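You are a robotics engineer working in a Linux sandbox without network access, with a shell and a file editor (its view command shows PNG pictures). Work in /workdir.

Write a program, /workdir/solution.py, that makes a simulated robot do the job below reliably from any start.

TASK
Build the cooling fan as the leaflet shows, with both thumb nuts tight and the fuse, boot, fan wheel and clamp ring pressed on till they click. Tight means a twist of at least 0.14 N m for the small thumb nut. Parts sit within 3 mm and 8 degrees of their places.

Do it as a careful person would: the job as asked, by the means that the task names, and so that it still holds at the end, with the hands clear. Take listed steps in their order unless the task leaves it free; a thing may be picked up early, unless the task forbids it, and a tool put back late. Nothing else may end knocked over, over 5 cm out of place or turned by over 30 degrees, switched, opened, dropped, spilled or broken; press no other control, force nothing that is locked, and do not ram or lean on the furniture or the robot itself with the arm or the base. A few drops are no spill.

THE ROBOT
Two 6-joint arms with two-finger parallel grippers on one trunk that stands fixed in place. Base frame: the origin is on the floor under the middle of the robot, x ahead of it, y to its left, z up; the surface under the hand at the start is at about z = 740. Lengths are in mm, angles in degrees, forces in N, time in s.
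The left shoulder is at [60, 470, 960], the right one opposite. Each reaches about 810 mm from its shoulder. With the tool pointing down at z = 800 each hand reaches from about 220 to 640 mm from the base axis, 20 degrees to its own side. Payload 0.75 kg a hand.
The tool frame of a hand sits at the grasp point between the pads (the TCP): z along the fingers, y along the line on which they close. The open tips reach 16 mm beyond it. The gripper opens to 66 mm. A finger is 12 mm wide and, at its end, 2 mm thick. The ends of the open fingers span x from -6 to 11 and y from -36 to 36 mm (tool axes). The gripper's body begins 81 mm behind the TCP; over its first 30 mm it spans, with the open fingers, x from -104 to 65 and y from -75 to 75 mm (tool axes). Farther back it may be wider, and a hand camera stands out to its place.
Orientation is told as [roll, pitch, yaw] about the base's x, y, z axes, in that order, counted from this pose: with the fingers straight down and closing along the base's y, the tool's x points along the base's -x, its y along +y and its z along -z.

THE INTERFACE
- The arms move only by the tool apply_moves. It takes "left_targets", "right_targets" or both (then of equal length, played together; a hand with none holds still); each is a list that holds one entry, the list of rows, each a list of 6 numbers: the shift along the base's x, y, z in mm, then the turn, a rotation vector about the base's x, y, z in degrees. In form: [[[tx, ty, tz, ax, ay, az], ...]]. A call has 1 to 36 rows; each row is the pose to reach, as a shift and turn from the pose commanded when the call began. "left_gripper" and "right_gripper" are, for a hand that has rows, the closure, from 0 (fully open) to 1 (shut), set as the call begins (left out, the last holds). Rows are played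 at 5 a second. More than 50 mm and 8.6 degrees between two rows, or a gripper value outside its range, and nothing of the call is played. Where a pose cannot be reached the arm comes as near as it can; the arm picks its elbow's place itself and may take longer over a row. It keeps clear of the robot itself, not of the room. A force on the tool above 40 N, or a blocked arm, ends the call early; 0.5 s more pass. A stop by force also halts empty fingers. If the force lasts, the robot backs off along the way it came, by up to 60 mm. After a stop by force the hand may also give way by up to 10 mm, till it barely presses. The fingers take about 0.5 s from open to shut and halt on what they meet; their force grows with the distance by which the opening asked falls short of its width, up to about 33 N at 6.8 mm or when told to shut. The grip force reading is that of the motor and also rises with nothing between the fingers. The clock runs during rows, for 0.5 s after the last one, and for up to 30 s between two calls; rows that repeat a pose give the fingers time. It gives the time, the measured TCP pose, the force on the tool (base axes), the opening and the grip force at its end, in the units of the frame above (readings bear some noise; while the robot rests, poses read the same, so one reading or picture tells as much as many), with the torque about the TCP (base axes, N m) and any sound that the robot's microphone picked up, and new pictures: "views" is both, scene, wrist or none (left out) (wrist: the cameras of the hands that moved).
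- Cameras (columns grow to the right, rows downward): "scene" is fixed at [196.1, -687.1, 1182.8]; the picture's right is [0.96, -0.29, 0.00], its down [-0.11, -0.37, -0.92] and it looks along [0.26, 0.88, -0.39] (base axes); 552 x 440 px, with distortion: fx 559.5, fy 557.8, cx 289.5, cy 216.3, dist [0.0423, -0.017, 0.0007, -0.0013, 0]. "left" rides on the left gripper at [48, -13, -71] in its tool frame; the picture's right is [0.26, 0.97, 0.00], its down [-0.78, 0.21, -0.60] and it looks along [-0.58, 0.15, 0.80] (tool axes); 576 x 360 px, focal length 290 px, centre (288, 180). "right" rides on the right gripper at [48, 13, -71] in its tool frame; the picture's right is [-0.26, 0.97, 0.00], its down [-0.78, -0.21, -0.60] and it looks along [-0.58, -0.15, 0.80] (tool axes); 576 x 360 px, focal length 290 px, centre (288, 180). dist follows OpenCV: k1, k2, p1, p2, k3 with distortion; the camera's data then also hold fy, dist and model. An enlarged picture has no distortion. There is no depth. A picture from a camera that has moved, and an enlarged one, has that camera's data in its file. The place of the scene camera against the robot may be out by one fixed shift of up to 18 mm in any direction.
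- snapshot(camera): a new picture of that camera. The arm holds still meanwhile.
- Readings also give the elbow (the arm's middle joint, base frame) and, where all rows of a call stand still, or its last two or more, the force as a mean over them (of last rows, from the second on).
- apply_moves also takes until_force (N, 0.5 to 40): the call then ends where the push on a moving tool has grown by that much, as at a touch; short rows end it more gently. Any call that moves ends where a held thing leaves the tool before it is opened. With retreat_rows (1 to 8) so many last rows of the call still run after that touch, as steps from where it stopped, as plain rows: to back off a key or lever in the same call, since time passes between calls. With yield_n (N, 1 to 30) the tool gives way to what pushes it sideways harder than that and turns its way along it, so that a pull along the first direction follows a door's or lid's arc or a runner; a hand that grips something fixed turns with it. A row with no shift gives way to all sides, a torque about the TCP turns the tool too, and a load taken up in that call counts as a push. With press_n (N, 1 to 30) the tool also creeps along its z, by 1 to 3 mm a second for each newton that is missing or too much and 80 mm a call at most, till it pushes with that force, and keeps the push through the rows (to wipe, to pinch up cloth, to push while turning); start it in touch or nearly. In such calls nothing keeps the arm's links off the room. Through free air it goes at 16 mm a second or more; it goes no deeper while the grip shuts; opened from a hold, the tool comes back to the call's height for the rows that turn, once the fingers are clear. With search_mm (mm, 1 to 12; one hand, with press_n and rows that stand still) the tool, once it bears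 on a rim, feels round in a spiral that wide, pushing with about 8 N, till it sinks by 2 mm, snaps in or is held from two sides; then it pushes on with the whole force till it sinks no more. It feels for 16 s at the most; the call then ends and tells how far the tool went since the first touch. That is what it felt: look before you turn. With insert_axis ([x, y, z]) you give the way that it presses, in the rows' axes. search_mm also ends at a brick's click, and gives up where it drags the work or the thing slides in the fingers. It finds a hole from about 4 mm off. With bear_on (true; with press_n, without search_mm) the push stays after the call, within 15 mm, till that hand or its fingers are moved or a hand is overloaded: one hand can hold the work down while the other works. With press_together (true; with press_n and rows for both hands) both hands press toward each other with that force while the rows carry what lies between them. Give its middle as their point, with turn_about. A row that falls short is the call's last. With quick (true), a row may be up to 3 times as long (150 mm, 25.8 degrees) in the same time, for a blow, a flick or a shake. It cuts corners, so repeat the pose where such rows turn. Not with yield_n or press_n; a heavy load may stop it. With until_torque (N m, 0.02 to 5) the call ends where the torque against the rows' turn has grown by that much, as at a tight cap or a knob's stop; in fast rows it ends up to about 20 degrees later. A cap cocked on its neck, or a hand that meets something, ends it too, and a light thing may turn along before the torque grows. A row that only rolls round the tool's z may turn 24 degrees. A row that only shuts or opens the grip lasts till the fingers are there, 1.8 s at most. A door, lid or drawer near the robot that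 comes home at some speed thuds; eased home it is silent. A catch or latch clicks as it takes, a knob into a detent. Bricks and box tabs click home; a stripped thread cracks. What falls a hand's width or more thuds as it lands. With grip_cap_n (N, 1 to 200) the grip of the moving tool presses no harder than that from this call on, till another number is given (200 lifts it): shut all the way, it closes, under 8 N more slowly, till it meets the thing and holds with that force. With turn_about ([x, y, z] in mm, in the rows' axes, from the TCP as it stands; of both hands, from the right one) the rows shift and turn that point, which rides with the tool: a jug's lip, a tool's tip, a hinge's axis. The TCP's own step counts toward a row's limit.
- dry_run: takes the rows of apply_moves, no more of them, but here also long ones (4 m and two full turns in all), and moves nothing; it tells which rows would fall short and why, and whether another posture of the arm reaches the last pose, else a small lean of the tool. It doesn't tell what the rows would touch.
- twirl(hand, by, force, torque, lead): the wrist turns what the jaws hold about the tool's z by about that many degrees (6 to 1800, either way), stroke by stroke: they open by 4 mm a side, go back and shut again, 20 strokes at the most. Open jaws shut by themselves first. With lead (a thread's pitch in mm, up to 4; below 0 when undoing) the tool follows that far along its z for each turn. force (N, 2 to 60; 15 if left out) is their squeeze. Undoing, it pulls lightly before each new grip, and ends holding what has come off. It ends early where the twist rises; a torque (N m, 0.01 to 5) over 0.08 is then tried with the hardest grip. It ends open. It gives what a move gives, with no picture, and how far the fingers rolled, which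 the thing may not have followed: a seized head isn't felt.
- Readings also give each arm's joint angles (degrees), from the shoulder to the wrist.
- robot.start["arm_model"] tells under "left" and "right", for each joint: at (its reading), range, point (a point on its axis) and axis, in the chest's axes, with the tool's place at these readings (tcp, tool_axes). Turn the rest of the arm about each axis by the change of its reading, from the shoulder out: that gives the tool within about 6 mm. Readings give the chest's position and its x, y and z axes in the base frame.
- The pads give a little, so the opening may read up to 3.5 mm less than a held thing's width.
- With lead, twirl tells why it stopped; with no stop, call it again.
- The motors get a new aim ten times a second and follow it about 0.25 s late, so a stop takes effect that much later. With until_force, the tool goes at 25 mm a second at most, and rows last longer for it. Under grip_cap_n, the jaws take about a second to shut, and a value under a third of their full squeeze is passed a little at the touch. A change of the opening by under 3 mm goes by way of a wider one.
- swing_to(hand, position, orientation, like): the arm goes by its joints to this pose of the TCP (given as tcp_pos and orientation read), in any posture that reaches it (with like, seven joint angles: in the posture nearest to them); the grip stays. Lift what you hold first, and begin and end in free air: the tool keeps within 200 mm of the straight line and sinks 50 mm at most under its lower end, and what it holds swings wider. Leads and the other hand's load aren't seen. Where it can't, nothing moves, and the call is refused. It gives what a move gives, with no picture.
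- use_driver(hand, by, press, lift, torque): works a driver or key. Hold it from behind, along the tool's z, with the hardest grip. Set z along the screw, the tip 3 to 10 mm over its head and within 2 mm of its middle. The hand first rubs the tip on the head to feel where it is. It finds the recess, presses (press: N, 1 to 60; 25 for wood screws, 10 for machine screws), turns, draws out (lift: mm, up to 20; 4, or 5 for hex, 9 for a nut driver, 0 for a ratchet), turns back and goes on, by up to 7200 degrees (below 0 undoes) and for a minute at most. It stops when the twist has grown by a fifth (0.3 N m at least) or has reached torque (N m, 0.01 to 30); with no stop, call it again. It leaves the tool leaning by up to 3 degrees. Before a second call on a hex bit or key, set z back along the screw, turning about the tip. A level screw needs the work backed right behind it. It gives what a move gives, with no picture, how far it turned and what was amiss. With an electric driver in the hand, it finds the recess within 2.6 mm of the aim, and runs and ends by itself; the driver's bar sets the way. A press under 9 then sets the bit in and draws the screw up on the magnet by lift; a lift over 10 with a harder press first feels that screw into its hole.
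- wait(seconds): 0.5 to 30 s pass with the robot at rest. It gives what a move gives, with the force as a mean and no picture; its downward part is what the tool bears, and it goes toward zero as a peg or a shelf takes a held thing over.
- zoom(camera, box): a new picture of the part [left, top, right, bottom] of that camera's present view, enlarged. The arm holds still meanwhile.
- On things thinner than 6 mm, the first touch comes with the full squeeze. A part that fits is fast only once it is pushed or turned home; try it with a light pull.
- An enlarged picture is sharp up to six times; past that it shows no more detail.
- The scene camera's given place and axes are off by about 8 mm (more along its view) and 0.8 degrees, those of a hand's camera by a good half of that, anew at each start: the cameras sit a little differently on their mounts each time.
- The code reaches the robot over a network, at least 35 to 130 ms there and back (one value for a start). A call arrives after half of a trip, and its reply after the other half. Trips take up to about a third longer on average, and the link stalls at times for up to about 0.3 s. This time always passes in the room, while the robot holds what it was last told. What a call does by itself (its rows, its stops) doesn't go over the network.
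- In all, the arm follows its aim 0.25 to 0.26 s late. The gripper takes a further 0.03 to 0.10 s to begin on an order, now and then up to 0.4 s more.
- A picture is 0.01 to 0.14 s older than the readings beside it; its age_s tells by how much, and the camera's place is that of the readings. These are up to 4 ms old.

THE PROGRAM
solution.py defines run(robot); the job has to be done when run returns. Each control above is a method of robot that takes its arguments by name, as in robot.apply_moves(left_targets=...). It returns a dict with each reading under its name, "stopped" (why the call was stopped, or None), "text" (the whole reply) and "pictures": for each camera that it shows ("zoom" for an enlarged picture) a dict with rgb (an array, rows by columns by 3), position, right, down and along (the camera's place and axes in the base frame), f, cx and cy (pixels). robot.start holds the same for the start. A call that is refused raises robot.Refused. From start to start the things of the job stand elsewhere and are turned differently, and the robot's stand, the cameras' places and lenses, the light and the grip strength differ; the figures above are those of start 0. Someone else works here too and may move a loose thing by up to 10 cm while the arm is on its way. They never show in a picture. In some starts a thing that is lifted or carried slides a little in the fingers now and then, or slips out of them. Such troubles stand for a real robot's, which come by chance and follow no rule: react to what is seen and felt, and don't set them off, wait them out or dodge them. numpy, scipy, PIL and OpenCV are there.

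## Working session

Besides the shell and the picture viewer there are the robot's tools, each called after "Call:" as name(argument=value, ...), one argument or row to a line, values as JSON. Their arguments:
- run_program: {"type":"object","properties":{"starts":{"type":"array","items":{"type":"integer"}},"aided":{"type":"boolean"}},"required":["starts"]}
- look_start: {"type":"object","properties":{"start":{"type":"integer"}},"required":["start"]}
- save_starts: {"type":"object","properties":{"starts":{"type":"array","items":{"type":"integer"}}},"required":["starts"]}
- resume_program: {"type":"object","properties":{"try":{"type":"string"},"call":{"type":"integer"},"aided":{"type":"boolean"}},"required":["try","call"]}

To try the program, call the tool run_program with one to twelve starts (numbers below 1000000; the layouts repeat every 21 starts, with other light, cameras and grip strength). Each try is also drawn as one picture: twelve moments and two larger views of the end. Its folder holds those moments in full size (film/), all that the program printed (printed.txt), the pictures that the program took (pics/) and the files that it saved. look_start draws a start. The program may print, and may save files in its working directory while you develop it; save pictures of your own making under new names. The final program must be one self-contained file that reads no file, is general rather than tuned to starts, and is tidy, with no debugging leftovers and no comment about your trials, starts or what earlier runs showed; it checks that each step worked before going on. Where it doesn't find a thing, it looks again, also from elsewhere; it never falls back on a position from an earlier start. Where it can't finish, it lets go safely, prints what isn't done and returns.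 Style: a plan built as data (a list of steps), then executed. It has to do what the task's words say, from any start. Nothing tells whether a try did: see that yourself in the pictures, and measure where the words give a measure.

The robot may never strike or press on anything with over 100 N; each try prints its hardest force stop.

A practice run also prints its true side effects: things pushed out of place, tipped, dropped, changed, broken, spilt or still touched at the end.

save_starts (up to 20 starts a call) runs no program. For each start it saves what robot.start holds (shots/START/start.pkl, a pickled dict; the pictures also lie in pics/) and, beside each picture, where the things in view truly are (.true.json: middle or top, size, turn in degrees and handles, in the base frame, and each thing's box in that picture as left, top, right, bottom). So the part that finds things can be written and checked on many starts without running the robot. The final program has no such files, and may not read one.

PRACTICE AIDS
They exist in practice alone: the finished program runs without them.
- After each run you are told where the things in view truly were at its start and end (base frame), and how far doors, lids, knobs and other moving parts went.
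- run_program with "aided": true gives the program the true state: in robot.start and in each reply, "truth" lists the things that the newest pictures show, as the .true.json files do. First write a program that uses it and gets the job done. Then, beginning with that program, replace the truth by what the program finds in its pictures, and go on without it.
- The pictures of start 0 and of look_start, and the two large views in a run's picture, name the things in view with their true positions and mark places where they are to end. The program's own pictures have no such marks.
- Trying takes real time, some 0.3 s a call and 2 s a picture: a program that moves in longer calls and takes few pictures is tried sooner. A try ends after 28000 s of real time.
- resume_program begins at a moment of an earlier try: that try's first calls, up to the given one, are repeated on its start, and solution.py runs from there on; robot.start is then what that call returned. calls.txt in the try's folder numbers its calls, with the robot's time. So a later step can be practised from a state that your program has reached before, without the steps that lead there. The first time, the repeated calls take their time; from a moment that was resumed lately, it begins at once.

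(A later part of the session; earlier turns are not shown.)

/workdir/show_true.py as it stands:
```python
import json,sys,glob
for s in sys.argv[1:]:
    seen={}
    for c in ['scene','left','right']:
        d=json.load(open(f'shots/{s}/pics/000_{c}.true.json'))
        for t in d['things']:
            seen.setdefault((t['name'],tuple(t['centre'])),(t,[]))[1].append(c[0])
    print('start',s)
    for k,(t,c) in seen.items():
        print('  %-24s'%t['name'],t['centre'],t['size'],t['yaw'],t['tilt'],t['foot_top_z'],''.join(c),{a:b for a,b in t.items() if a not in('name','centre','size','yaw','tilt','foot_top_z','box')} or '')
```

View /workdir/runs/003_start0/film.png

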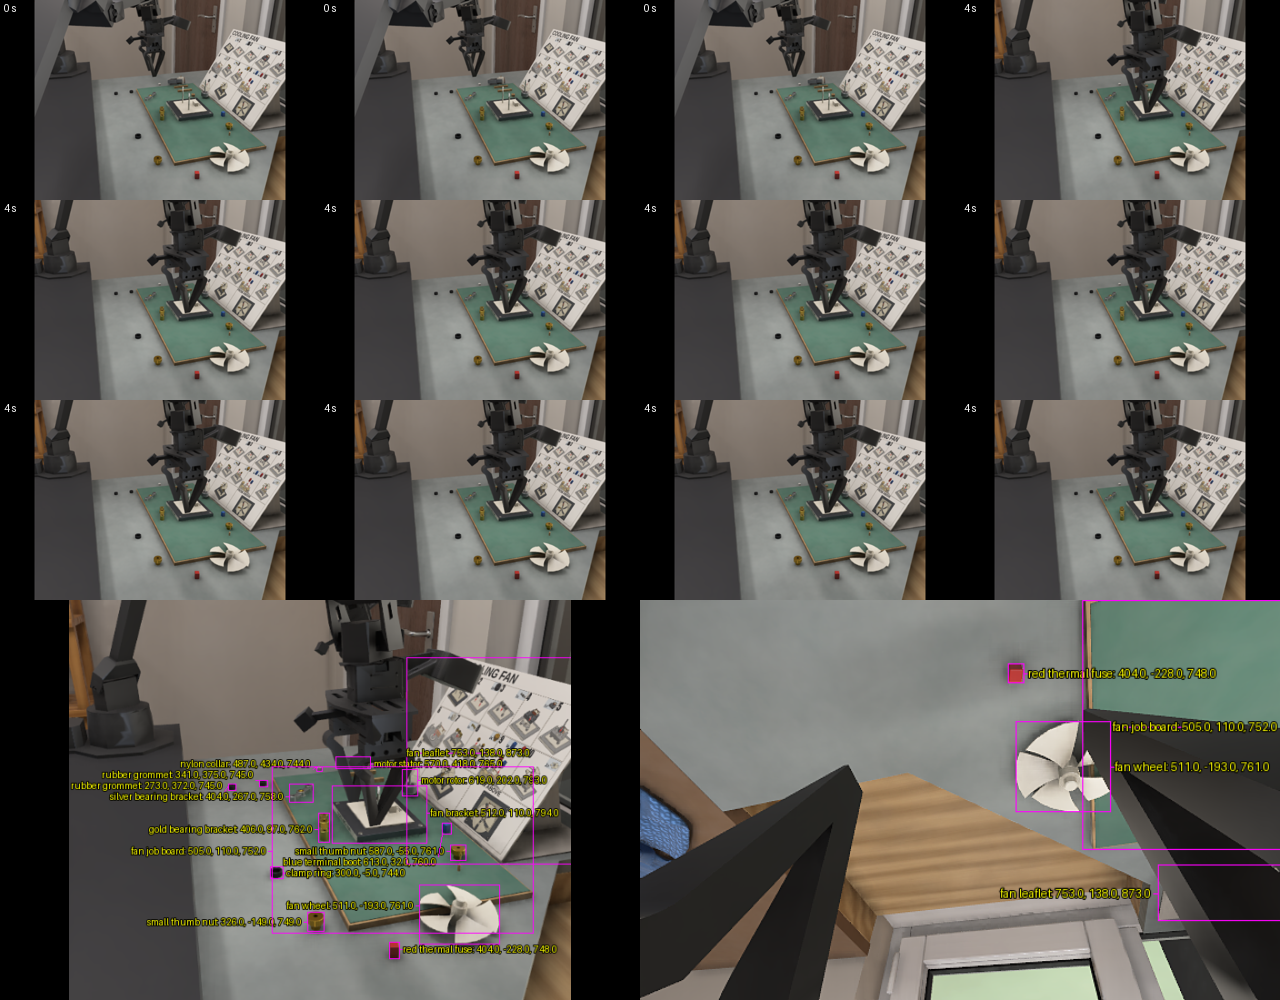

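View /workdir/runs/003_start0/pics/004_left.png

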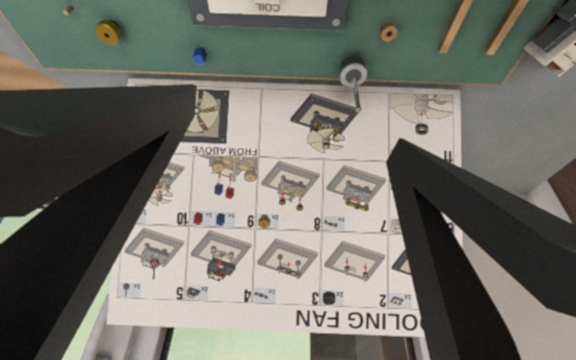

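```bash
cd /workdir; cat > solution.py <<'E'
import numpy as np
from PIL import Image
def proj(p,P):
    d=np.array(P)-p['position']; z=d@p['along']
    return np.array([p['cx']+p['f']*(d@p['right'])/z,p['cy']+p['f']*(d@p['down'])/z])
def run(robot):
    r=robot.apply_moves(right_targets=[[[0,-40*i,0,0,0,0] for i in range(1,8)]])
    n=8
    r=robot.apply_moves(left_targets=[[[70*i/n,-270*i/n,-50*i/n,0,-20*i/n,-15*i/n] for i in range(1,n+1)]],views='wrist')
    def z(name,box):
        q=robot.zoom(camera='left',box=box)
        Image.fromarray(q['pictures']['zoom']['rgb'][::-1,::-1]).save(name+'.png')
    z('p2',[310,225,410,305]);z('p3',[240,225,340,305]);z('p4',[170,225,270,305]);z('p5',[105,222,205,302])
    z('p7',[310,155,410,235]);z('p8',[240,155,340,235]);z('p9',[175,152,275,232]);z('pf',[265,85,385,160]);z('p11',[375,88,470,165])
    r=robot.apply_moves(left_targets=[[[0,40*i,0,0,0,0] for i in range(1,4)]],views='wrist')
    z('p1',[290,225,390,310]);z('p6',[290,155,390,240])
    r=robot.apply_moves(left_targets=[[[0,-40*i,0,0,0,0] for i in range(1,7)]],views='wrist')
    z('p10',[205,150,305,230]);z('pa',[215,80,335,160])
E
```

```text
(no output)
```

Call:
run_program(
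  starts=[0],
  aided=true,
)

```text
start 0: the program ran to its end; ended at 11 s after 17 calls; force stops 0; side effects: none; picture: runs/004_start0/film.png
truly, at the start (base frame, mm): rubber grommet middle [341.0, 375.0, 745.0], turned -12.0 degrees; rubber grommet middle [273.0, 372.0, 745.0], turned -56.0 degrees; silver bearing bracket middle [404.0, 267.0, 758.0], turned -134.0 degrees; motor stator middle [570.0, 418.0, 765.0], turned -119.0 degrees; motor rotor middle [619.0, 202.0, 793.0], turned 175.0 degrees; nylon collar middle [487.0, 434.0, 744.0], turned 128.0 degrees; gold bearing bracket middle [406.0, 97.0, 762.0], turned 75.0 degrees; small thumb nut middle [326.0, -149.0, 749.0], turned -47.0 degrees; small thumb nut middle [587.0, -55.0, 761.0], turned -121.0 degrees; red thermal fuse middle [404.0, -228.0, 748.0], turned -15.0 degrees; blue terminal boot middle [613.0, 32.0, 760.0], turned 100.0 degrees; fan wheel middle [511.0, -193.0, 761.0], turned -176.0 degrees; clamp ring middle [300.0, -5.0, 744.0], turned 11.0 degrees; fan bracket middle [512.0, 110.0, 794.0], turned -90.0 degrees; fan job board middle [505.0, 110.0, 752.0], turned -90.0 degrees; fan leaflet middle [753.0, 138.0, 873.0], turned -90.0 degrees
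truly, at the end (base frame, mm): rubber grommet middle [341.0, 375.0, 745.0], turned -12.0 degrees; rubber grommet middle [273.0, 372.0, 745.0], turned -56.0 degrees; silver bearing bracket middle [404.0, 267.0, 758.0], turned -134.0 degrees; motor stator middle [570.0, 418.0, 765.0], turned -119.0 degrees; motor rotor middle [619.0, 202.0, 793.0], turned 175.0 degrees; nylon collar middle [487.0, 434.0, 744.0], turned 128.0 degrees; gold bearing bracket middle [406.0, 97.0, 762.0], turned 75.0 degrees; small thumb nut middle [326.0, -149.0, 749.0], turned -47.0 degrees; small thumb nut middle [587.0, -55.0, 761.0], turned -121.0 degrees; red thermal fuse middle [404.0, -228.0, 748.0], turned -15.0 degrees; blue terminal boot middle [613.0, 32.0, 760.0], turned 100.0 degrees; fan wheel middle [511.0, -193.0, 761.0], turned -176.0 degrees; clamp ring middle [300.0, -5.0, 744.0], turned 11.0 degrees; fan bracket middle [512.0, 110.0, 794.0], turned -90.0 degrees; fan job board middle [505.0, 110.0, 752.0], turned -90.0 degrees; fan leaflet middle [753.0, 138.0, 873.0], turned -90.0 degrees
```

```bash
cd /workdir; cat > mont.py <<'E'
import sys
from PIL import Image, ImageDraw
def mont(files,out,cols=3,w=None,labels=True):
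    ims=[Image.open(f).convert('RGB') for f in files]
    if w: ims=[i.resize((w,int(i.height*w/i.width)),Image.LANCZOS) for i in ims]
    W=max(i.width for i in ims);H=max(i.height for i in ims)
    rows=(len(ims)+cols-1)//cols
    M=Image.new('RGB',(W*cols,H*rows))
    d=ImageDraw.Draw(M)
    for k,i in enumerate(ims):
        M.paste(i,(W*(k%cols),H*(k//cols)))
        if labels: d.text((W*(k%cols)+2,H*(k//cols)+2),'/'.join(files[k].split('/')[-3:]).replace('/pics','').replace('.png','')[-40:],fill=(255,0,255))
    M.save(out)
if __name__=='__main__':
    mont(sys.argv[4:],sys.argv[1],int(sys.argv[2]),int(sys.argv[3]) or None)
E
d=runs/004_start0; ls $d; python3 mont.py /tmp/a.png 3 0 $d/p{1,2,3,4,5,6}.png;  python3 mont.py /tmp/b.png 3 0 $d/p{7,8,9,10,11,f,a}.png
```

```text
calls.txt
film
film.png
p1.png
p10.png
p11.png
p2.png
p3.png
p4.png
p5.png
p6.png
p7.png
p8.png
p9.png
pa.png
pf.png
pics
printed.txt
solution.py
```

View /tmp/a.png

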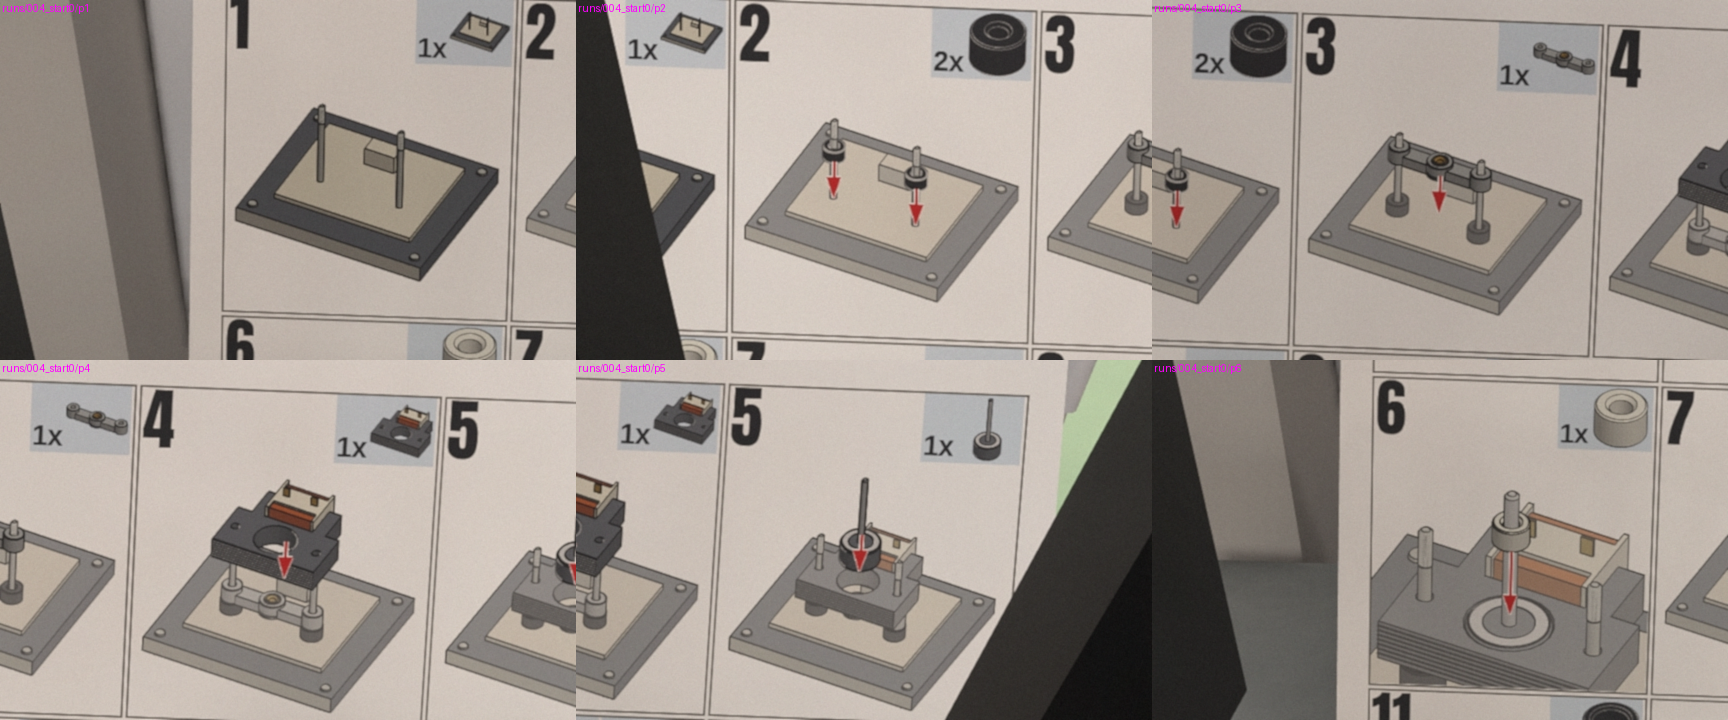

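View /tmp/b.png

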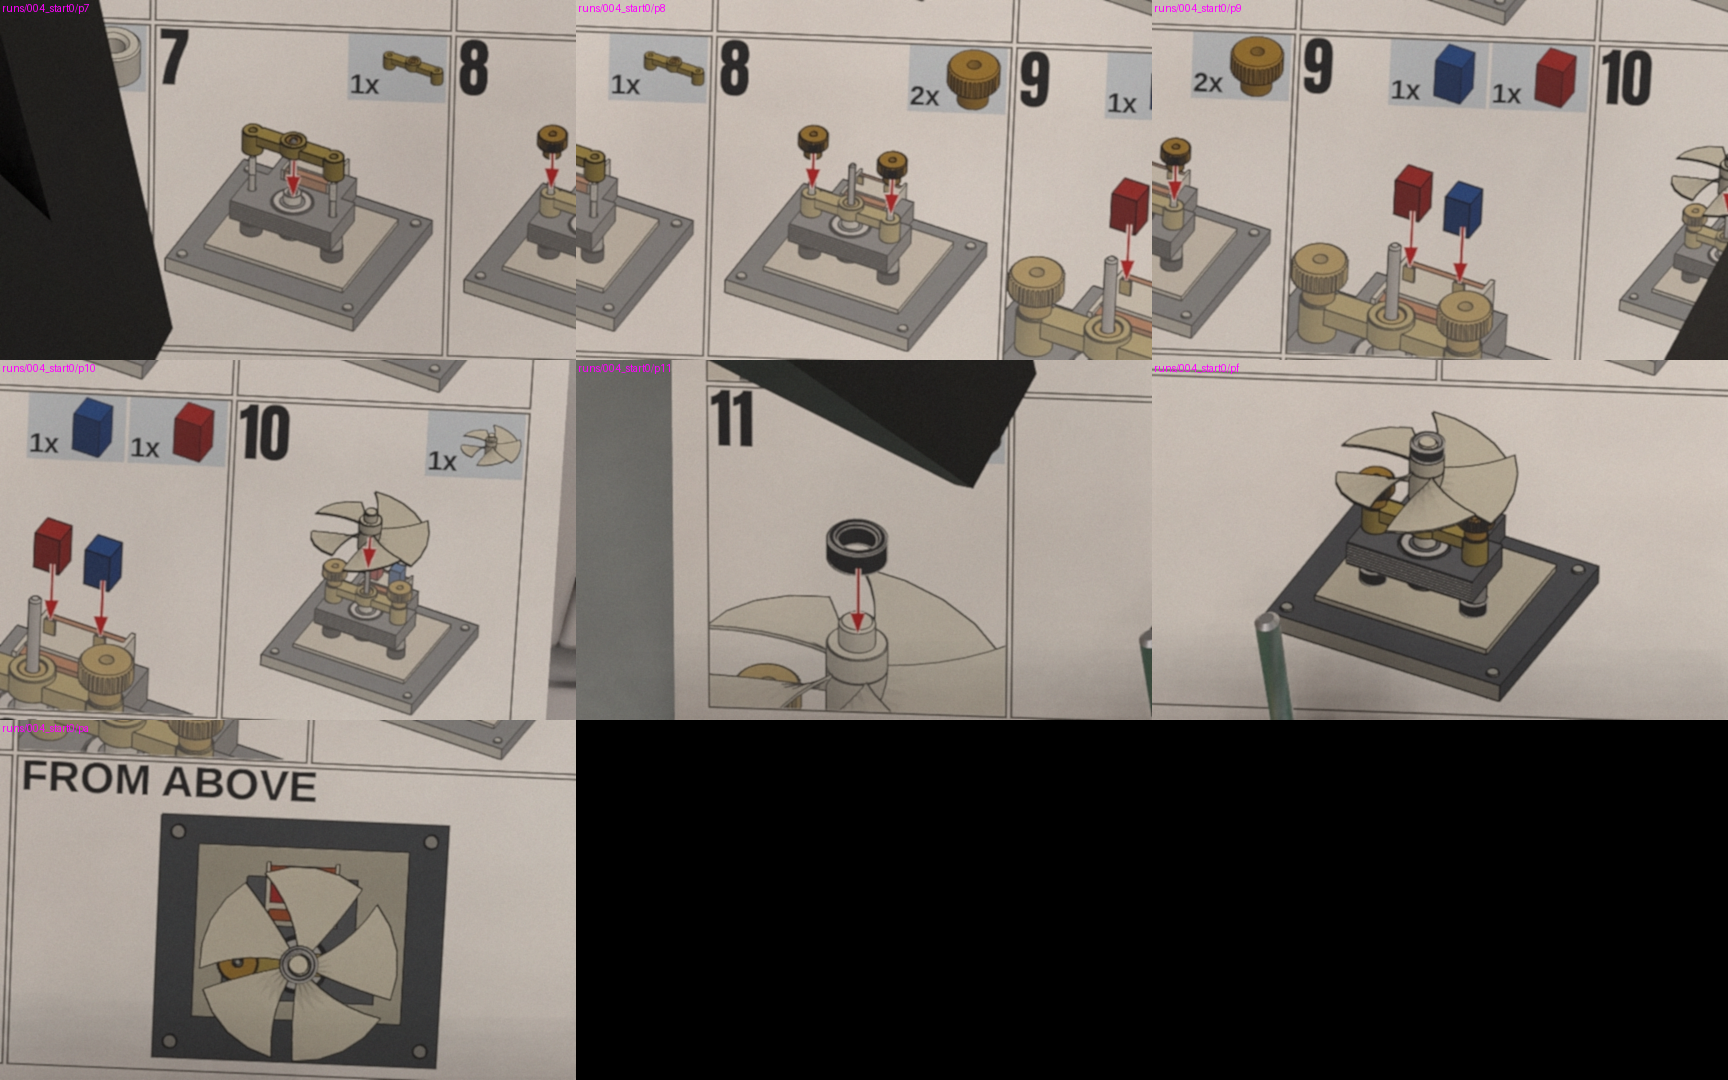

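```bash
cd /workdir; python3 - <<'E'
import json,pickle
ab={'rubber grommet':'gr','silver bearing bracket':'si','motor stator':'st','motor rotor':'ro','nylon collar':'co','gold bearing bracket':'go','small thumb nut':'nu','red thermal fuse':'fu','blue terminal boot':'bo','fan wheel':'wh','clamp ring':'ri','fan bracket':'BR','fan job board':'BD','fan leaflet':'LF'}
for s in range(21):
    d=json.load(open(f'shots/{s}/pics/000_scene.true.json'))
    st=pickle.load(open(f'shots/{s}/start.pkl','rb'))
    out=[]
    for t in d['things']:
        n=ab.get(t['name'],t['name'])
        if n=='BD': continue
        c=t['centre']
        out.append('%s(%d,%d%s%s)'%(n,c[0],c[1],' T%d'%t['tilt'] if t['tilt']>3 else '', ' y%d z%d'%(t['yaw'],t['foot_top_z'][0]) if n in('BR','LF') else ''))
    print(s,' '.join(out),'cam',st['pictures']['scene']['position'].round().astype(int).tolist(), st['chest position'])
E
python3 mont.py /tmp/a.png 4 480 shots/{1,2,3,4,5,6,7,8,9,10,11,12}/pics/000_scene.png
```

```text
0 gr(341,375) gr(273,372) si(404,267) st(570,418 T15) ro(619,202) co(487,434) go(406,97) nu(326,-149) nu(587,-55) fu(404,-228) bo(613,32) wh(511,-193 T5) ri(300,-5) BR(512,110 y-90 z752) LF(753,138 y-90 z740) cam [196, -687, 1183] [0.0, -0.1, 960.2]
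1 gr(438,182) gr(407,30 T90) si(482,105) st(583,131) ro(353,-96 T90) co(517,276) go(406,103 T11) nu(439,-229) nu(429,-271) fu(364,-259) bo(704,-256 T90) wh(480,-377) ri(561,-176) BR(562,-40 y-90 z752) cam [71, -805, 1168] [-0.0, -0.2, 959.9]
2 gr(600,209) gr(517,204) si(491,2) st(434,81) ro(654,262) co(577,-184) go(501,-71) nu(501,-365) nu(414,-55) fu(612,-151) bo(618,-345) wh(502,-285) ri(453,-172 T90) BR(612,-40 y-90 z752) cam [249, -788, 1165] [-0.2, -0.1, 960.1]
3 gr(539,274) gr(503,449 T90) si(297,394) st(383,301 T5) ro(625,504 T90) co(667,226) go(403,191 T11) nu(405,131 T11) nu(381,76) fu(593,-101) bo(367,-106) wh(597,-9) ri(575,-171) BR(562,160 y-90 z752) cam [48, 889, 1230] [0.1, -0.0, 959.8]
4 gr(456,188) gr(499,295) si(360,357 T14) st(310,250 T11) ro(420,-58) co(540,201) go(560,-103) nu(443,276) nu(352,-70) fu(422,-234) bo(383,17) wh(587,-236 T7) ri(275,-245) BR(512,60 y-90 z752) cam [117, 883, 1103] [0.0, 0.1, 960.0]
5 gr(454,-57) gr(417,360) si(353,49) st(622,220) ro(642,364 T90) co(579,321) go(547,134) nu(654,-106) nu(421,137) fu(540,-112) bo(438,-292) wh(620,-190) ri(575,-280) BR(562,10 y-90 z752) cam [356, -771, 1055] [-0.0, -0.0, 959.9]
6 gr(384,135) gr(631,280) si(357,231 T15) st(395,370 T5) ro(349,62) co(464,210) go(313,190) nu(306,119) nu(426,-214) fu(349,-58) bo(406,80) wh(557,-251 T4) ri(580,-62) BR(512,60 y-90 z752) LF(760,147 y-91 z740) cam [118, -791, 1098] [-0.0, 0.2, 960.1]
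7 gr(442,192) gr(485,141) si(605,312 T12) st(399,78 T4) ro(606,220) co(333,-55) go(436,-190) nu(507,-265) nu(477,-135) fu(434,-267) bo(579,-90) wh(645,-252) ri(320,14) BR(562,10 y-90 z752) cam [58, 799, 1085] [-0.1, -0.1, 960.0]
8 gr(407,-23) gr(619,18) si(371,253) st(489,211 T11) ro(327,123) co(308,72) go(324,6) nu(396,14) nu(337,-208) fu(351,-124) bo(430,-310) wh(609,-244) ri(398,-235) BR(512,10 y-90 z752) cam [132, 788, 1117] [-0.0, 0.0, 960.0]
9 gr(482,81) gr(672,180) si(529,294) st(371,245 T11) ro(390,150) co(555,134) go(394,-330 T90) nu(458,-378) nu(515,-328 T13) fu(447,-328) bo(416,-252) wh(629,-311) ri(449,90) BR(562,-40 y-90 z752) cam [28, 708, 1240] [-0.0, 0.1, 960.0]
10 gr(295,-35) gr(464,370) si(331,268 T10) st(474,215 T11) ro(404,316) co(557,352) go(404,-4) nu(615,16) nu(444,-266) fu(403,-137) bo(346,-273) wh(570,-190) ri(405,115) BR(512,10 y-90 z752) LF(765,150 y-90 z740) cam [132, 796, 1258] [-0.1, -0.0, 959.9]
11 gr(329,-99) gr(533,208) si(498,317 T11) st(339,230 T4) ro(479,-127) co(328,-8) go(440,-274 T11) nu(384,-321 T180) nu(609,-47) fu(398,-29) bo(412,55) wh(570,-266) ri(336,-46 T180) BR(512,10 y-90 z752) cam [180, -762, 1276] [-0.1, 0.2, 960.2]
12 gr(373,172) gr(629,206) si(402,312) st(488,361 T6) ro(510,-95) co(593,383) go(376,-169) nu(611,48) nu(452,178) fu(412,-31) bo(448,-275) wh(570,-207) ri(578,-71) BR(512,60 y-90 z752) LF(767,122 y-86 z740) cam [134, 856, 1049] [-0.1, 0.0, 959.9]
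13 gr(407,337) gr(615,115) si(334,86 T10) st(595,359 T4) ro(513,289) co(614,67) go(423,-72) nu(371,233) nu(392,154) fu(395,11) bo(527,-45) wh(434,-167) ri(315,0) BR(512,60 y-90 z752) cam [330, -697, 1045] [0.1, 0.0, 959.9]
14 gr(369,11) gr(374,223) si(459,214) st(635,255) ro(566,135) co(509,120) go(359,-80) nu(397,-189 T64) nu(423,5) fu(459,-299) bo(474,-293 T90) wh(620,-213) ri(358,167) BR(562,10 y-90 z752) cam [91, 708, 1233] [0.0, 0.0, 960.1]
15 gr(366,-24) gr(317,223) si(487,341) st(390,89 T11) ro(331,172) co(519,-174) go(365,-109 T11) nu(624,48) nu(610,-160) fu(356,-204 T90) bo(479,-325) wh(581,-284 T21) ri(406,-168) BR(512,10 y-90 z752) cam [210, -798, 1235] [-0.1, -0.0, 959.8]
16 gr(424,30) gr(474,252) si(344,308) st(646,398 T30) ro(653,-23) co(436,175) go(387,48) nu(604,-185) nu(500,-23) fu(472,144) bo(660,140) wh(515,-197 T4) ri(345,-112) BR(562,110 y-90 z752) cam [161, -647, 1194] [-0.1, 0.0, 959.8]
17 gr(443,318) gr(545,209) si(548,400 T15) st(587,280) ro(340,302) co(258,128) go(375,-21) nu(366,72) nu(319,167) fu(411,114) bo(320,-43) wh(591,-144) ri(380,-179 T43) BR(512,110 y-90 z752) cam [18, 837, 1221] [0.0, 0.1, 960.0]
18 gr(491,205) gr(637,250) si(594,378) st(415,219 T11) ro(398,319 T90) co(419,-42) go(514,23) nu(419,138) nu(620,-139) fu(457,149) bo(521,82) wh(727,-145) ri(357,-35) BR(612,110 y-90 z752) cam [95, 854, 1160] [-0.2, -0.0, 960.0]
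19 gr(426,349) gr(325,14) si(496,234) st(512,363 T4) ro(446,-87) co(319,272) go(514,-245) nu(425,-200) nu(663,62) fu(403,19) bo(566,-61) wh(355,-83) ri(569,188) BR(562,60 y-90 z752) cam [207, 857, 1060] [-0.0, 0.0, 959.9]
20 gr(515,136) gr(387,147) si(444,-61) st(374,270 T11) ro(506,-161) co(591,65) go(366,-139) nu(362,-185) nu(360,0) fu(554,-208) bo(407,-238) wh(600,-316) ri(401,-181 T90) BR(562,-40 y-90 z752) cam [248, -805, 1269] [-0.1, 0.1, 960.1]
```

View /tmp/a.png

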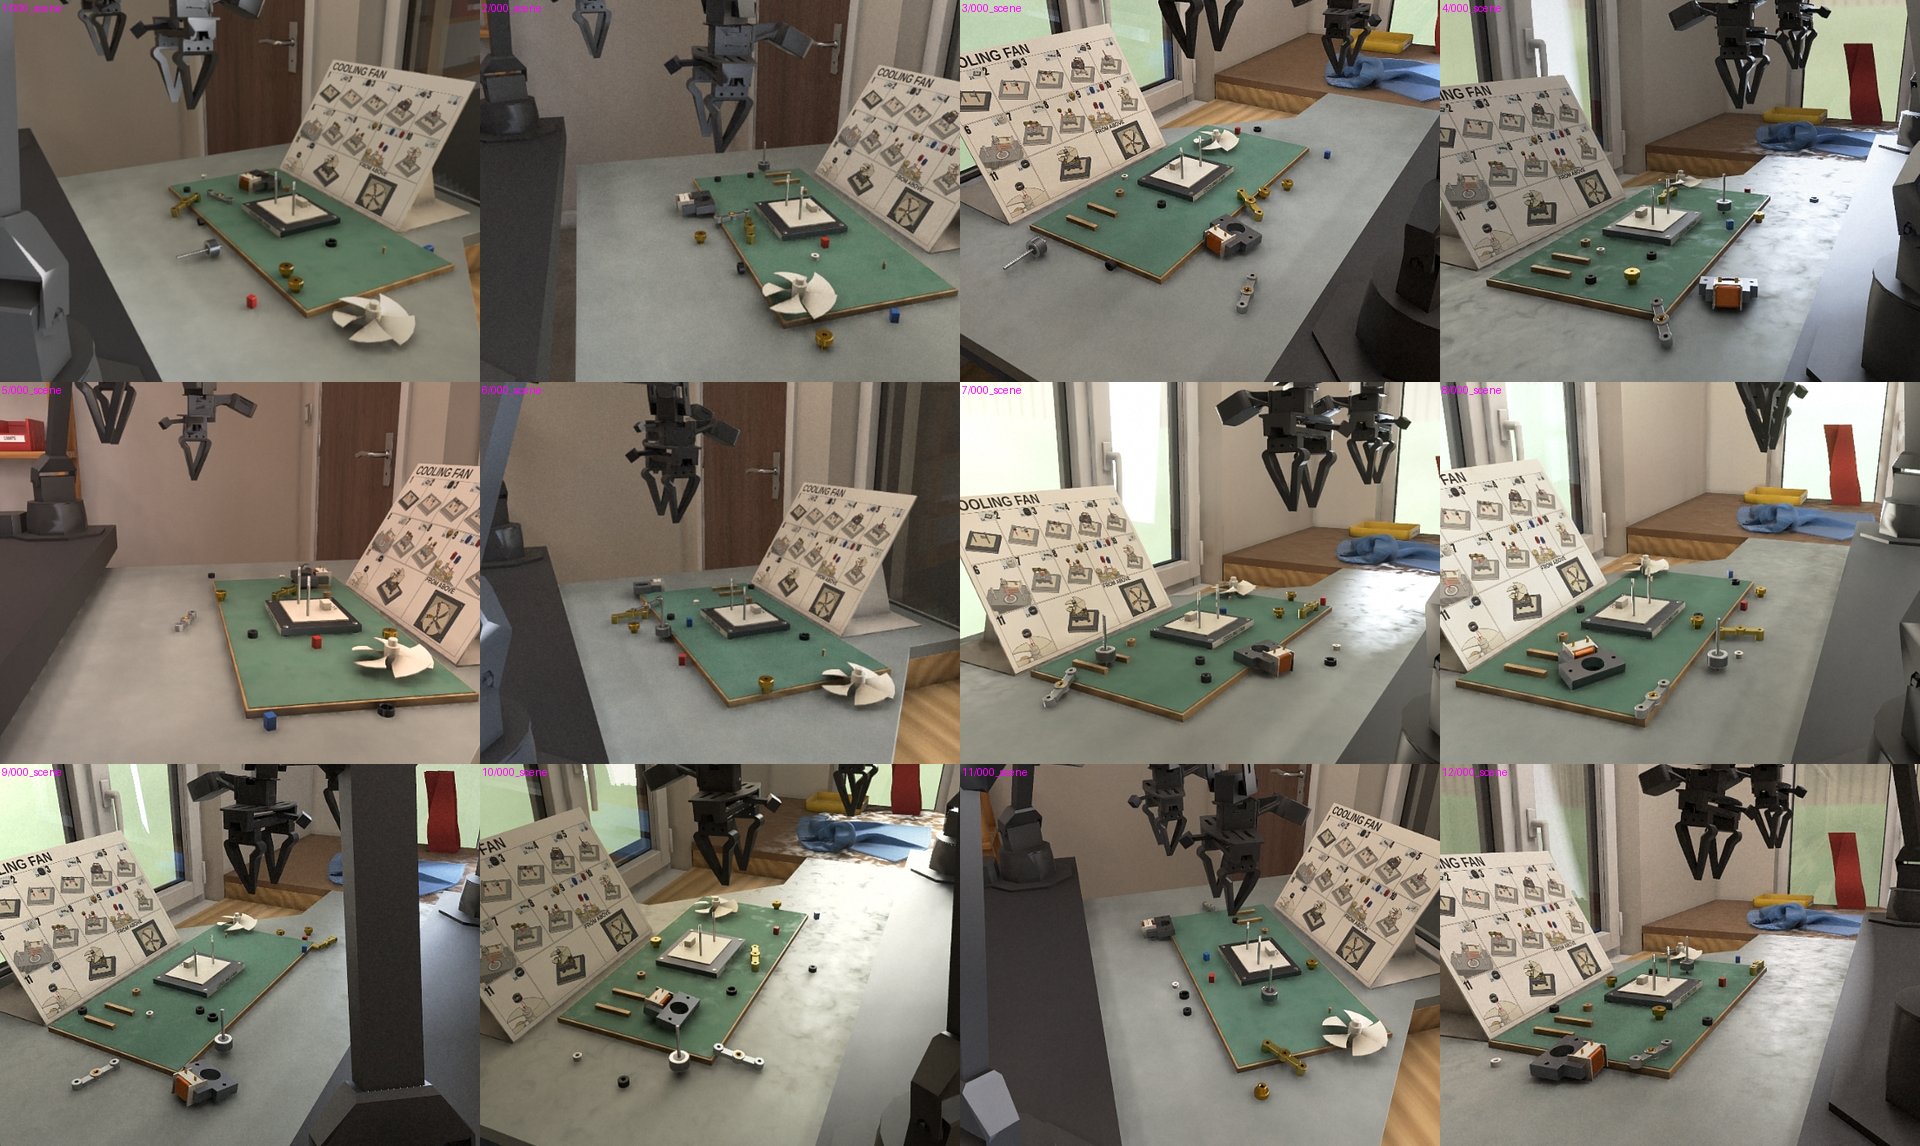

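```bash
mkdir -p /workdir/dev; cd /workdir
cat > dev/base.py <<'E'
import numpy as np, pickle, time, os
from scipy.spatial.transform import Rotation as Rot
R0=np.diag([-1.,1,-1])
def rpy2R(o): return Rot.from_euler('xyz',o,degrees=True).as_matrix()@R0
class Dev:
    def __init__(s,robot):
        s.r=robot; s.last=robot.start; s.log=[]
        s.cmd={h:s.pose(h) for h in('left','right')}
    def pose(s,h): return np.array(s.last[h+'_tcp_pos']),rpy2R(s.last[h+'_orientation'])
    def call(s,name,tag=None,**k):
        t=time.time()
        r=getattr(s.r,name)(**k)
        if 'left_tcp_pos' in r: s.last=r
        s.log.append(dict(name=name,tag=tag,args=k,reply=r,cmd=dict(s.cmd),last={a:b for a,b in s.last.items() if a!='pictures'},dt=time.time()-t))
        return r
    def go(s,h,p,R,step=40,hold=0,**k):
        p0,Ra=s.cmd[h]
        d=np.array(p)-p0; w=Rot.from_matrix(R@Ra.T).as_rotvec(degrees=True)
        n=max(1,int(np.ceil(max(np.linalg.norm(d)/step,np.linalg.norm(w)/8))))
        rows=[list(np.r_[d,w]*i/n) for i in range(1,n+1)]
        rows+=[rows[-1]]*hold
        s.cmd[h]=(np.array(p,float),R)
        return s.call('apply_moves',**{h+'_targets':[rows]},**k)
    def zoomat(s,h,pic,P,z,tag=None):
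        d=np.array(P)-pic['position']; q=d@pic['along']
        u=pic['cx']+pic['f']*(d@pic['right'])/q; v=pic['cy']+pic['f']*(d@pic['down'])/q
        w,hh=288/z,180/z
        u=np.clip(u,w,576-w); v=np.clip(v,hh,360-hh)
        return s.call('zoom',tag=tag,camera=h,box=[int(u-w),int(v-hh),int(u-w)+int(2*w),int(v-hh)+int(2*hh)])
    def save(s): pickle.dump(dict(start=s.r.start,log=s.log),open('log.pkl','wb'))
E
cat dev/base.py - > solution.py <<'E'
def run(robot):
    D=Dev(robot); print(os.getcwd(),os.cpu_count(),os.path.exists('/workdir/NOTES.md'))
    t0=time.time()
    B=[t for t in robot.start['truth'] if t['name']=='fan bracket'][0]['centre']
    D.go('right',[330,-300,960],R0)
    h='left'
    for (dx,dy,z,o) in [(-30,0,920,[0,0,0]),(-10,0,870,[0,0,0]),(-60,0,870,[0,0,0]),(0,0,900,[0,30,-15]),(0,50,880,[0,0,-90]),(-30,30,880,[0,0,-45]),(-30,-30,880,[0,0,45])]:
        r=D.go(h,[B[0]+dx,B[1]+dy,z],rpy2R(o),views='wrist',hold=1)
    r=D.go(h,*D.cmd[h],views='wrist',hold=1,left_gripper=0.75)
    r=D.go(h,*D.cmd[h],views='both',hold=1,left_gripper=1)
    D.save()
    print([round(l['dt'],1) for l in D.log],time.time()-t0,t0)
E
```

```text
(no output)
```

Call:
run_program(
  starts=[0,8],
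  aided=true,
)

```text
start 0: the program ran to its end; ended at 19 s after 10 calls; force stops 0; side effects: none; picture: runs/005_start0/film.png
truly, at the start (base frame, mm): rubber grommet middle [341.0, 375.0, 745.0], turned -12.0 degrees; rubber grommet middle [273.0, 372.0, 745.0], turned -56.0 degrees; silver bearing bracket middle [404.0, 267.0, 758.0], turned -134.0 degrees; motor stator middle [570.0, 418.0, 765.0], turned -119.0 degrees; motor rotor middle [619.0, 202.0, 793.0], turned 175.0 degrees; nylon collar middle [487.0, 434.0, 744.0], turned 128.0 degrees; gold bearing bracket middle [406.0, 97.0, 762.0], turned 75.0 degrees; small thumb nut middle [326.0, -149.0, 749.0], turned -47.0 degrees; small thumb nut middle [587.0, -55.0, 761.0], turned -121.0 degrees; red thermal fuse middle [404.0, -228.0, 748.0], turned -15.0 degrees; blue terminal boot middle [613.0, 32.0, 760.0], turned 100.0 degrees; fan wheel middle [511.0, -193.0, 761.0], turned -176.0 degrees; clamp ring middle [300.0, -5.0, 744.0], turned 11.0 degrees; fan bracket middle [512.0, 110.0, 794.0], turned -90.0 degrees; fan job board middle [505.0, 110.0, 752.0], turned -90.0 degrees; fan leaflet middle [753.0, 138.0, 873.0], turned -90.0 degrees
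truly, at the end (base frame, mm): rubber grommet middle [341.0, 375.0, 745.0], turned -12.0 degrees; rubber grommet middle [273.0, 372.0, 745.0], turned -56.0 degrees; silver bearing bracket middle [404.0, 267.0, 758.0], turned -134.0 degrees; nylon collar middle [487.0, 434.0, 744.0], turned 128.0 degrees; gold bearing bracket middle [406.0, 97.0, 762.0], turned 75.0 degrees; small thumb nut middle [326.0, -149.0, 749.0], turned -47.0 degrees; small thumb nut middle [587.0, -55.0, 761.0], turned -121.0 degrees; red thermal fuse middle [404.0, -228.0, 748.0], turned -15.0 degrees; blue terminal boot middle [613.0, 32.0, 760.0], turned 100.0 degrees; fan wheel middle [511.0, -193.0, 761.0], turned -176.0 degrees; clamp ring middle [300.0, -5.0, 744.0], turned 11.0 degrees; fan bracket middle [512.0, 110.0, 794.0], turned -90.0 degrees; fan job board middle [505.0, 110.0, 752.0], turned -90.0 degrees; fan leaflet middle [753.0, 138.0, 873.0], turned -90.0 degrees
/workdir/runs/005_start0 2 True
[1.5, 2.2, 1.1, 1.3, 1.1, 2.0, 1.6, 2.0, 1.0, 1.3] 15.110750675201416 1798036105.8522491

start 8: the program ran to its end; ended at 18 s after 10 calls; force stops 0; side effects: none; picture: runs/005_start8/film.png
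truly, at the start (base frame, mm): rubber grommet middle [407.0, -23.0, 757.0], turned -171.0 degrees; rubber grommet middle [619.0, 18.0, 757.0], turned -3.0 degrees; silver bearing bracket middle [371.0, 253.0, 758.0], turned -92.0 degrees; motor stator middle [489.0, 211.0, 770.0], turned -122.0 degrees; motor rotor middle [327.0, 123.0, 781.0], turned 159.0 degrees; nylon collar middle [308.0, 72.0, 744.0], turned 127.0 degrees; gold bearing bracket middle [324.0, 6.0, 750.0], turned -163.0 degrees; small thumb nut middle [396.0, 14.0, 761.0], turned -88.0 degrees; small thumb nut middle [337.0, -208.0, 749.0], turned 99.0 degrees; red thermal fuse middle [351.0, -124.0, 748.0], turned -12.0 degrees; blue terminal boot middle [430.0, -310.0, 748.0], turned -54.0 degrees; fan wheel middle [609.0, -244.0, 772.0], turned -84.0 degrees; clamp ring middle [398.0, -235.0, 756.0], turned -24.0 degrees; fan bracket middle [512.0, 10.0, 794.0], turned -90.0 degrees; fan job board middle [505.0, 10.0, 752.0], turned -90.0 degrees
truly, at the end (base frame, mm): rubber grommet middle [407.0, -23.0, 757.0], turned -171.0 degrees; rubber grommet middle [619.0, 18.0, 757.0], turned -3.0 degrees; silver bearing bracket middle [371.0, 253.0, 758.0], turned -92.0 degrees; motor stator middle [489.0, 211.0, 770.0], turned -122.0 degrees; motor rotor middle [327.0, 123.0, 781.0], turned 159.0 degrees; nylon collar middle [308.0, 72.0, 744.0], turned 127.0 degrees; gold bearing bracket middle [324.0, 6.0, 750.0], turned -163.0 degrees; small thumb nut middle [396.0, 14.0, 761.0], turned -88.0 degrees; small thumb nut middle [337.0, -208.0, 749.0], turned 99.0 degrees; red thermal fuse middle [351.0, -124.0, 748.0], turned -12.0 degrees; blue terminal boot middle [430.0, -310.0, 748.0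], turned -54.0 degrees; fan wheel middle [609.0, -244.0, 772.0], turned -84.0 degrees; clamp ring middle [398.0, -235.0, 756.0], turned -24.0 degrees; fan bracket middle [512.0, 10.0, 794.0], turned -90.0 degrees; fan job board middle [505.0, 10.0, 752.0], turned -90.0 degrees; fan leaflet middle [756.0, 48.0, 873.0], turned -89.0 degrees
/workdir/runs/005_start8 2 True
[1.1, 1.5, 1.1, 1.1, 1.2, 2.1, 1.7, 2.0, 1.0, 1.2] 14.094921588897705 1798036105.737634
```

```bash
cd /workdir; python3 mont.py /tmp/a.png 3 0 runs/005_start8/pics/0{02,03,04,05,06,07,08,09,10}_left.png
```

```text
Traceback (most recent call last):
  File "/workdir/mont.py", line 15, in <module>
    mont(sys.argv[4:],sys.argv[1],int(sys.argv[2]),int(sys.argv[3]) or None)
    ~~~~^^^^^^^^^^^^^^^^^^^^^^^^^^^^^^^^^^^^^^^^^^^^^^^^^^^^^^^^^^^^^^^^^^^^
  File "/workdir/mont.py", line 4, in mont
    ims=[Image.open(f).convert('RGB') for f in files]
         ~~~~~~~~~~^^^
FileNotFoundError: [Errno 2] No such file or directory: 'runs/005_start8/pics/005_left.png'
```

View /tmp/a.png

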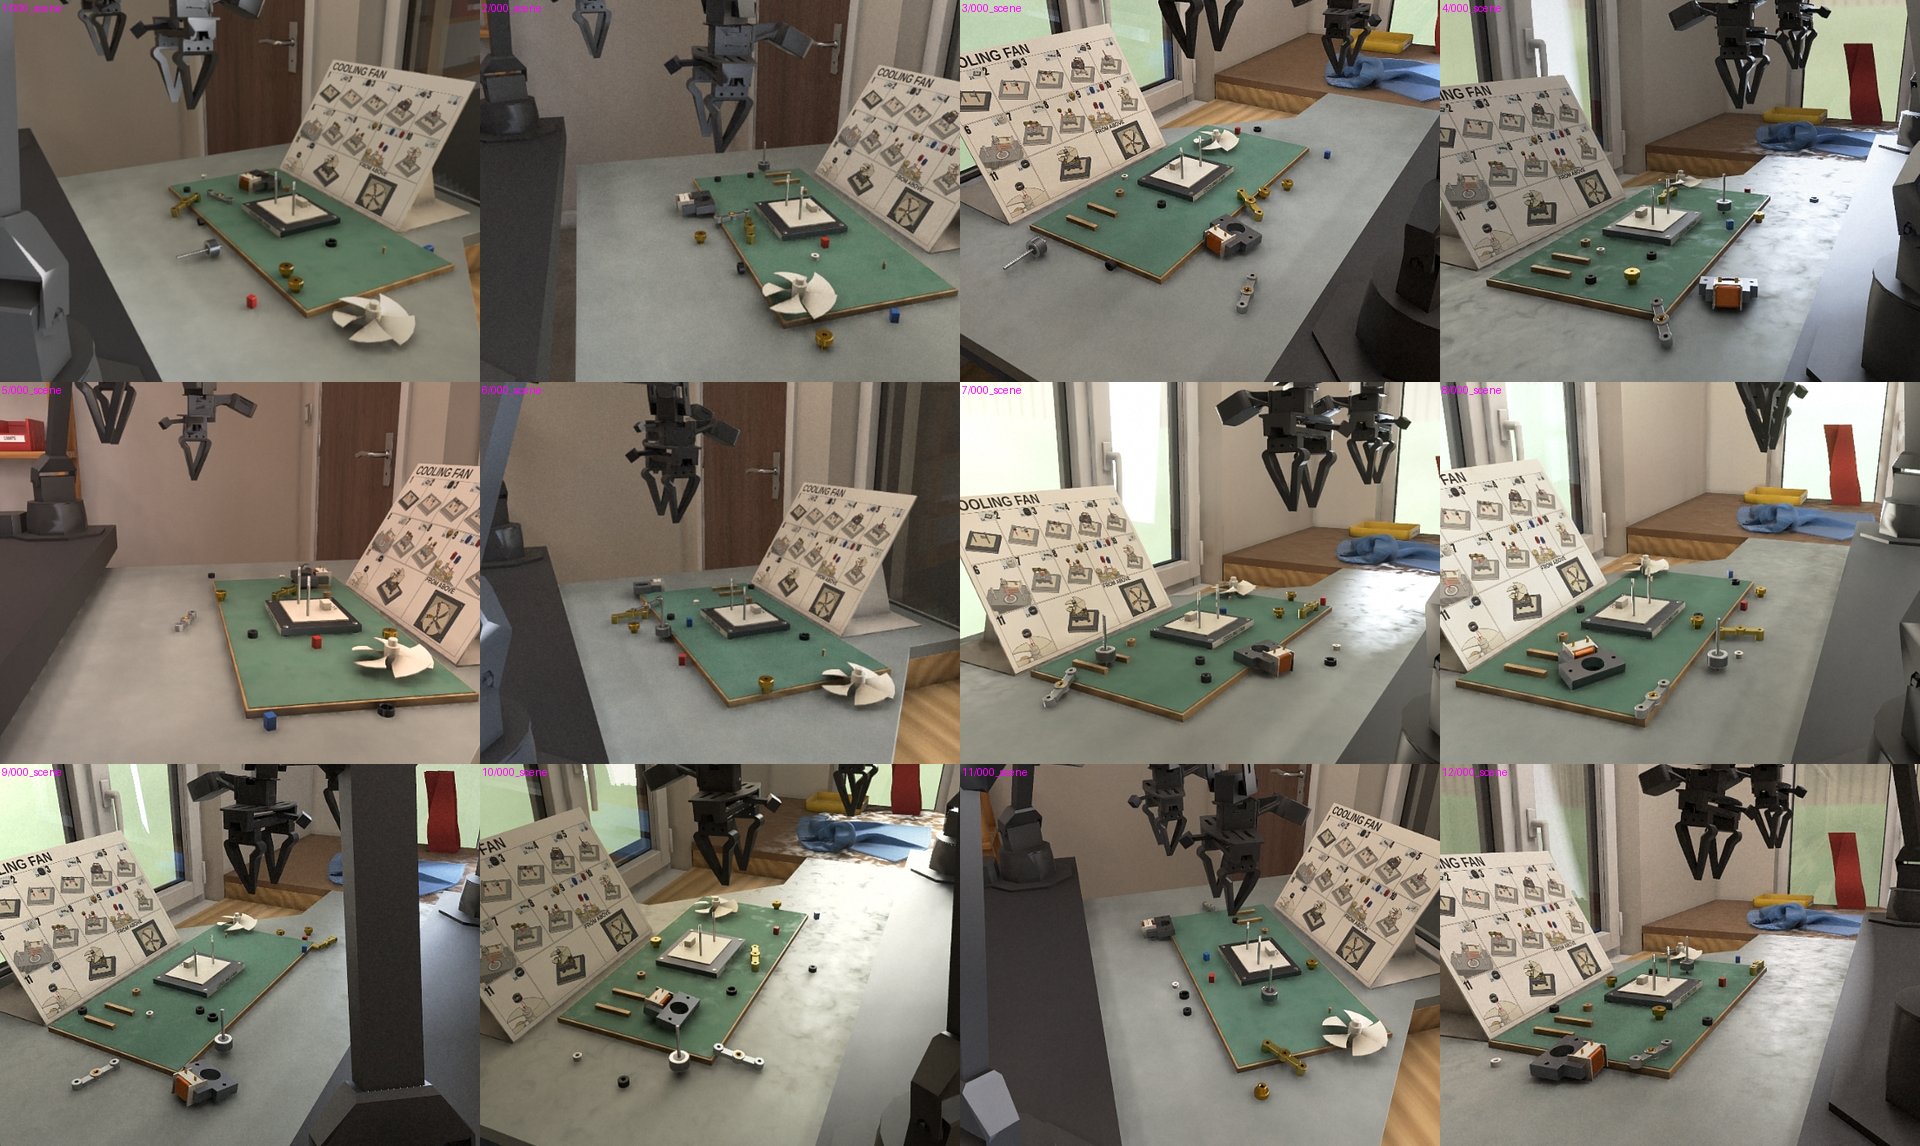

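```bash
cd /workdir; ls runs/005_start8/pics/*.png; python3 - <<'E'
import pickle,numpy as np
from PIL import Image
L=pickle.load(open('runs/005_start8/log.pkl','rb'))['log']
ims=[]
for l in L:
    r=l['reply']
    print(l['cmd']['left'][0],r['left_tcp_pos'],r['left_orientation'],r['left_wrist_force'],r['stopped'],list(r.get('pictures',{})),r['left_gripper_width'])
    if 'left' in r.get('pictures',{}): ims.append(r['pictures']['left']['rgb'])
while len(ims)%3: ims.append(ims[0]*0)
Image.fromarray(np.vstack([np.hstack(ims[i:i+3]) for i in range(0,len(ims),3)])).save('/tmp/c.png')
E
```

```text
runs/005_start8/pics/000_left.png
runs/005_start8/pics/000_right.png
runs/005_start8/pics/000_scene.png
runs/005_start8/pics/002_left.png
runs/005_start8/pics/003_left.png
runs/005_start8/pics/004_left.png
runs/005_start8/pics/006_left.png
runs/005_start8/pics/007_left.png
runs/005_start8/pics/008_left.png
runs/005_start8/pics/010_left.png
runs/005_start8/pics/011_left.png
runs/005_start8/pics/012_left.png
runs/005_start8/pics/012_scene.png
[ 278.5   77.6 1083.3] [278.3, 77.8, 1083.4] [0.8, 0.5, -0.2] [-2.3, 4.6, -3.0] None [] 65.9
[482.  10. 920.] [428.3, 32.8, 957.1] [0.0, 0.4, 0.1] [-3.9, 4.0, -0.7] None ['left'] 65.9
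[502.  10. 870.] [446.1, 31.3, 911.5] [-0.3, 0.1, 0.1] [1.2, 0.1, 2.3] None ['left'] 65.9
[452.  10. 870.] [395.4, 30.5, 895.8] [1.1, 1.2, -0.3] [7.1, -10.9, 0.2] None ['left'] 65.9
[512.  10. 900.] [414.5, 32.5, 918.0] [0.7, 8.5, -3.7] [-2.6, 3.3, -0.6] None ['left'] 65.9
[512.  60. 880.] [410.4, 83.9, 886.1] [-7.1, -19.6, -78.0] [6.5, -5.6, -1.3] None ['left'] 65.9
[482.  40. 880.] [381.7, 62.9, 888.0] [-5.4, -19.4, -33.6] [4.5, -6.4, -1.6] None ['left'] 65.9
[482. -20. 880.] [382.8, 2.2, 897.5] [-5.0, -22.0, 56.1] [-5.3, 10.8, -0.9] None ['left'] 65.9
[482. -20. 880.] [383.0, 2.3, 895.2] [-4.9, -22.2, 56.2] [1.6, -4.2, 1.2] None ['left'] 16.7
[482. -20. 880.] [382.7, 1.6, 896.9] [-4.8, -22.1, 56.2] [-5.6, 10.7, -1.2] None ['scene', 'left'] 0.0
```

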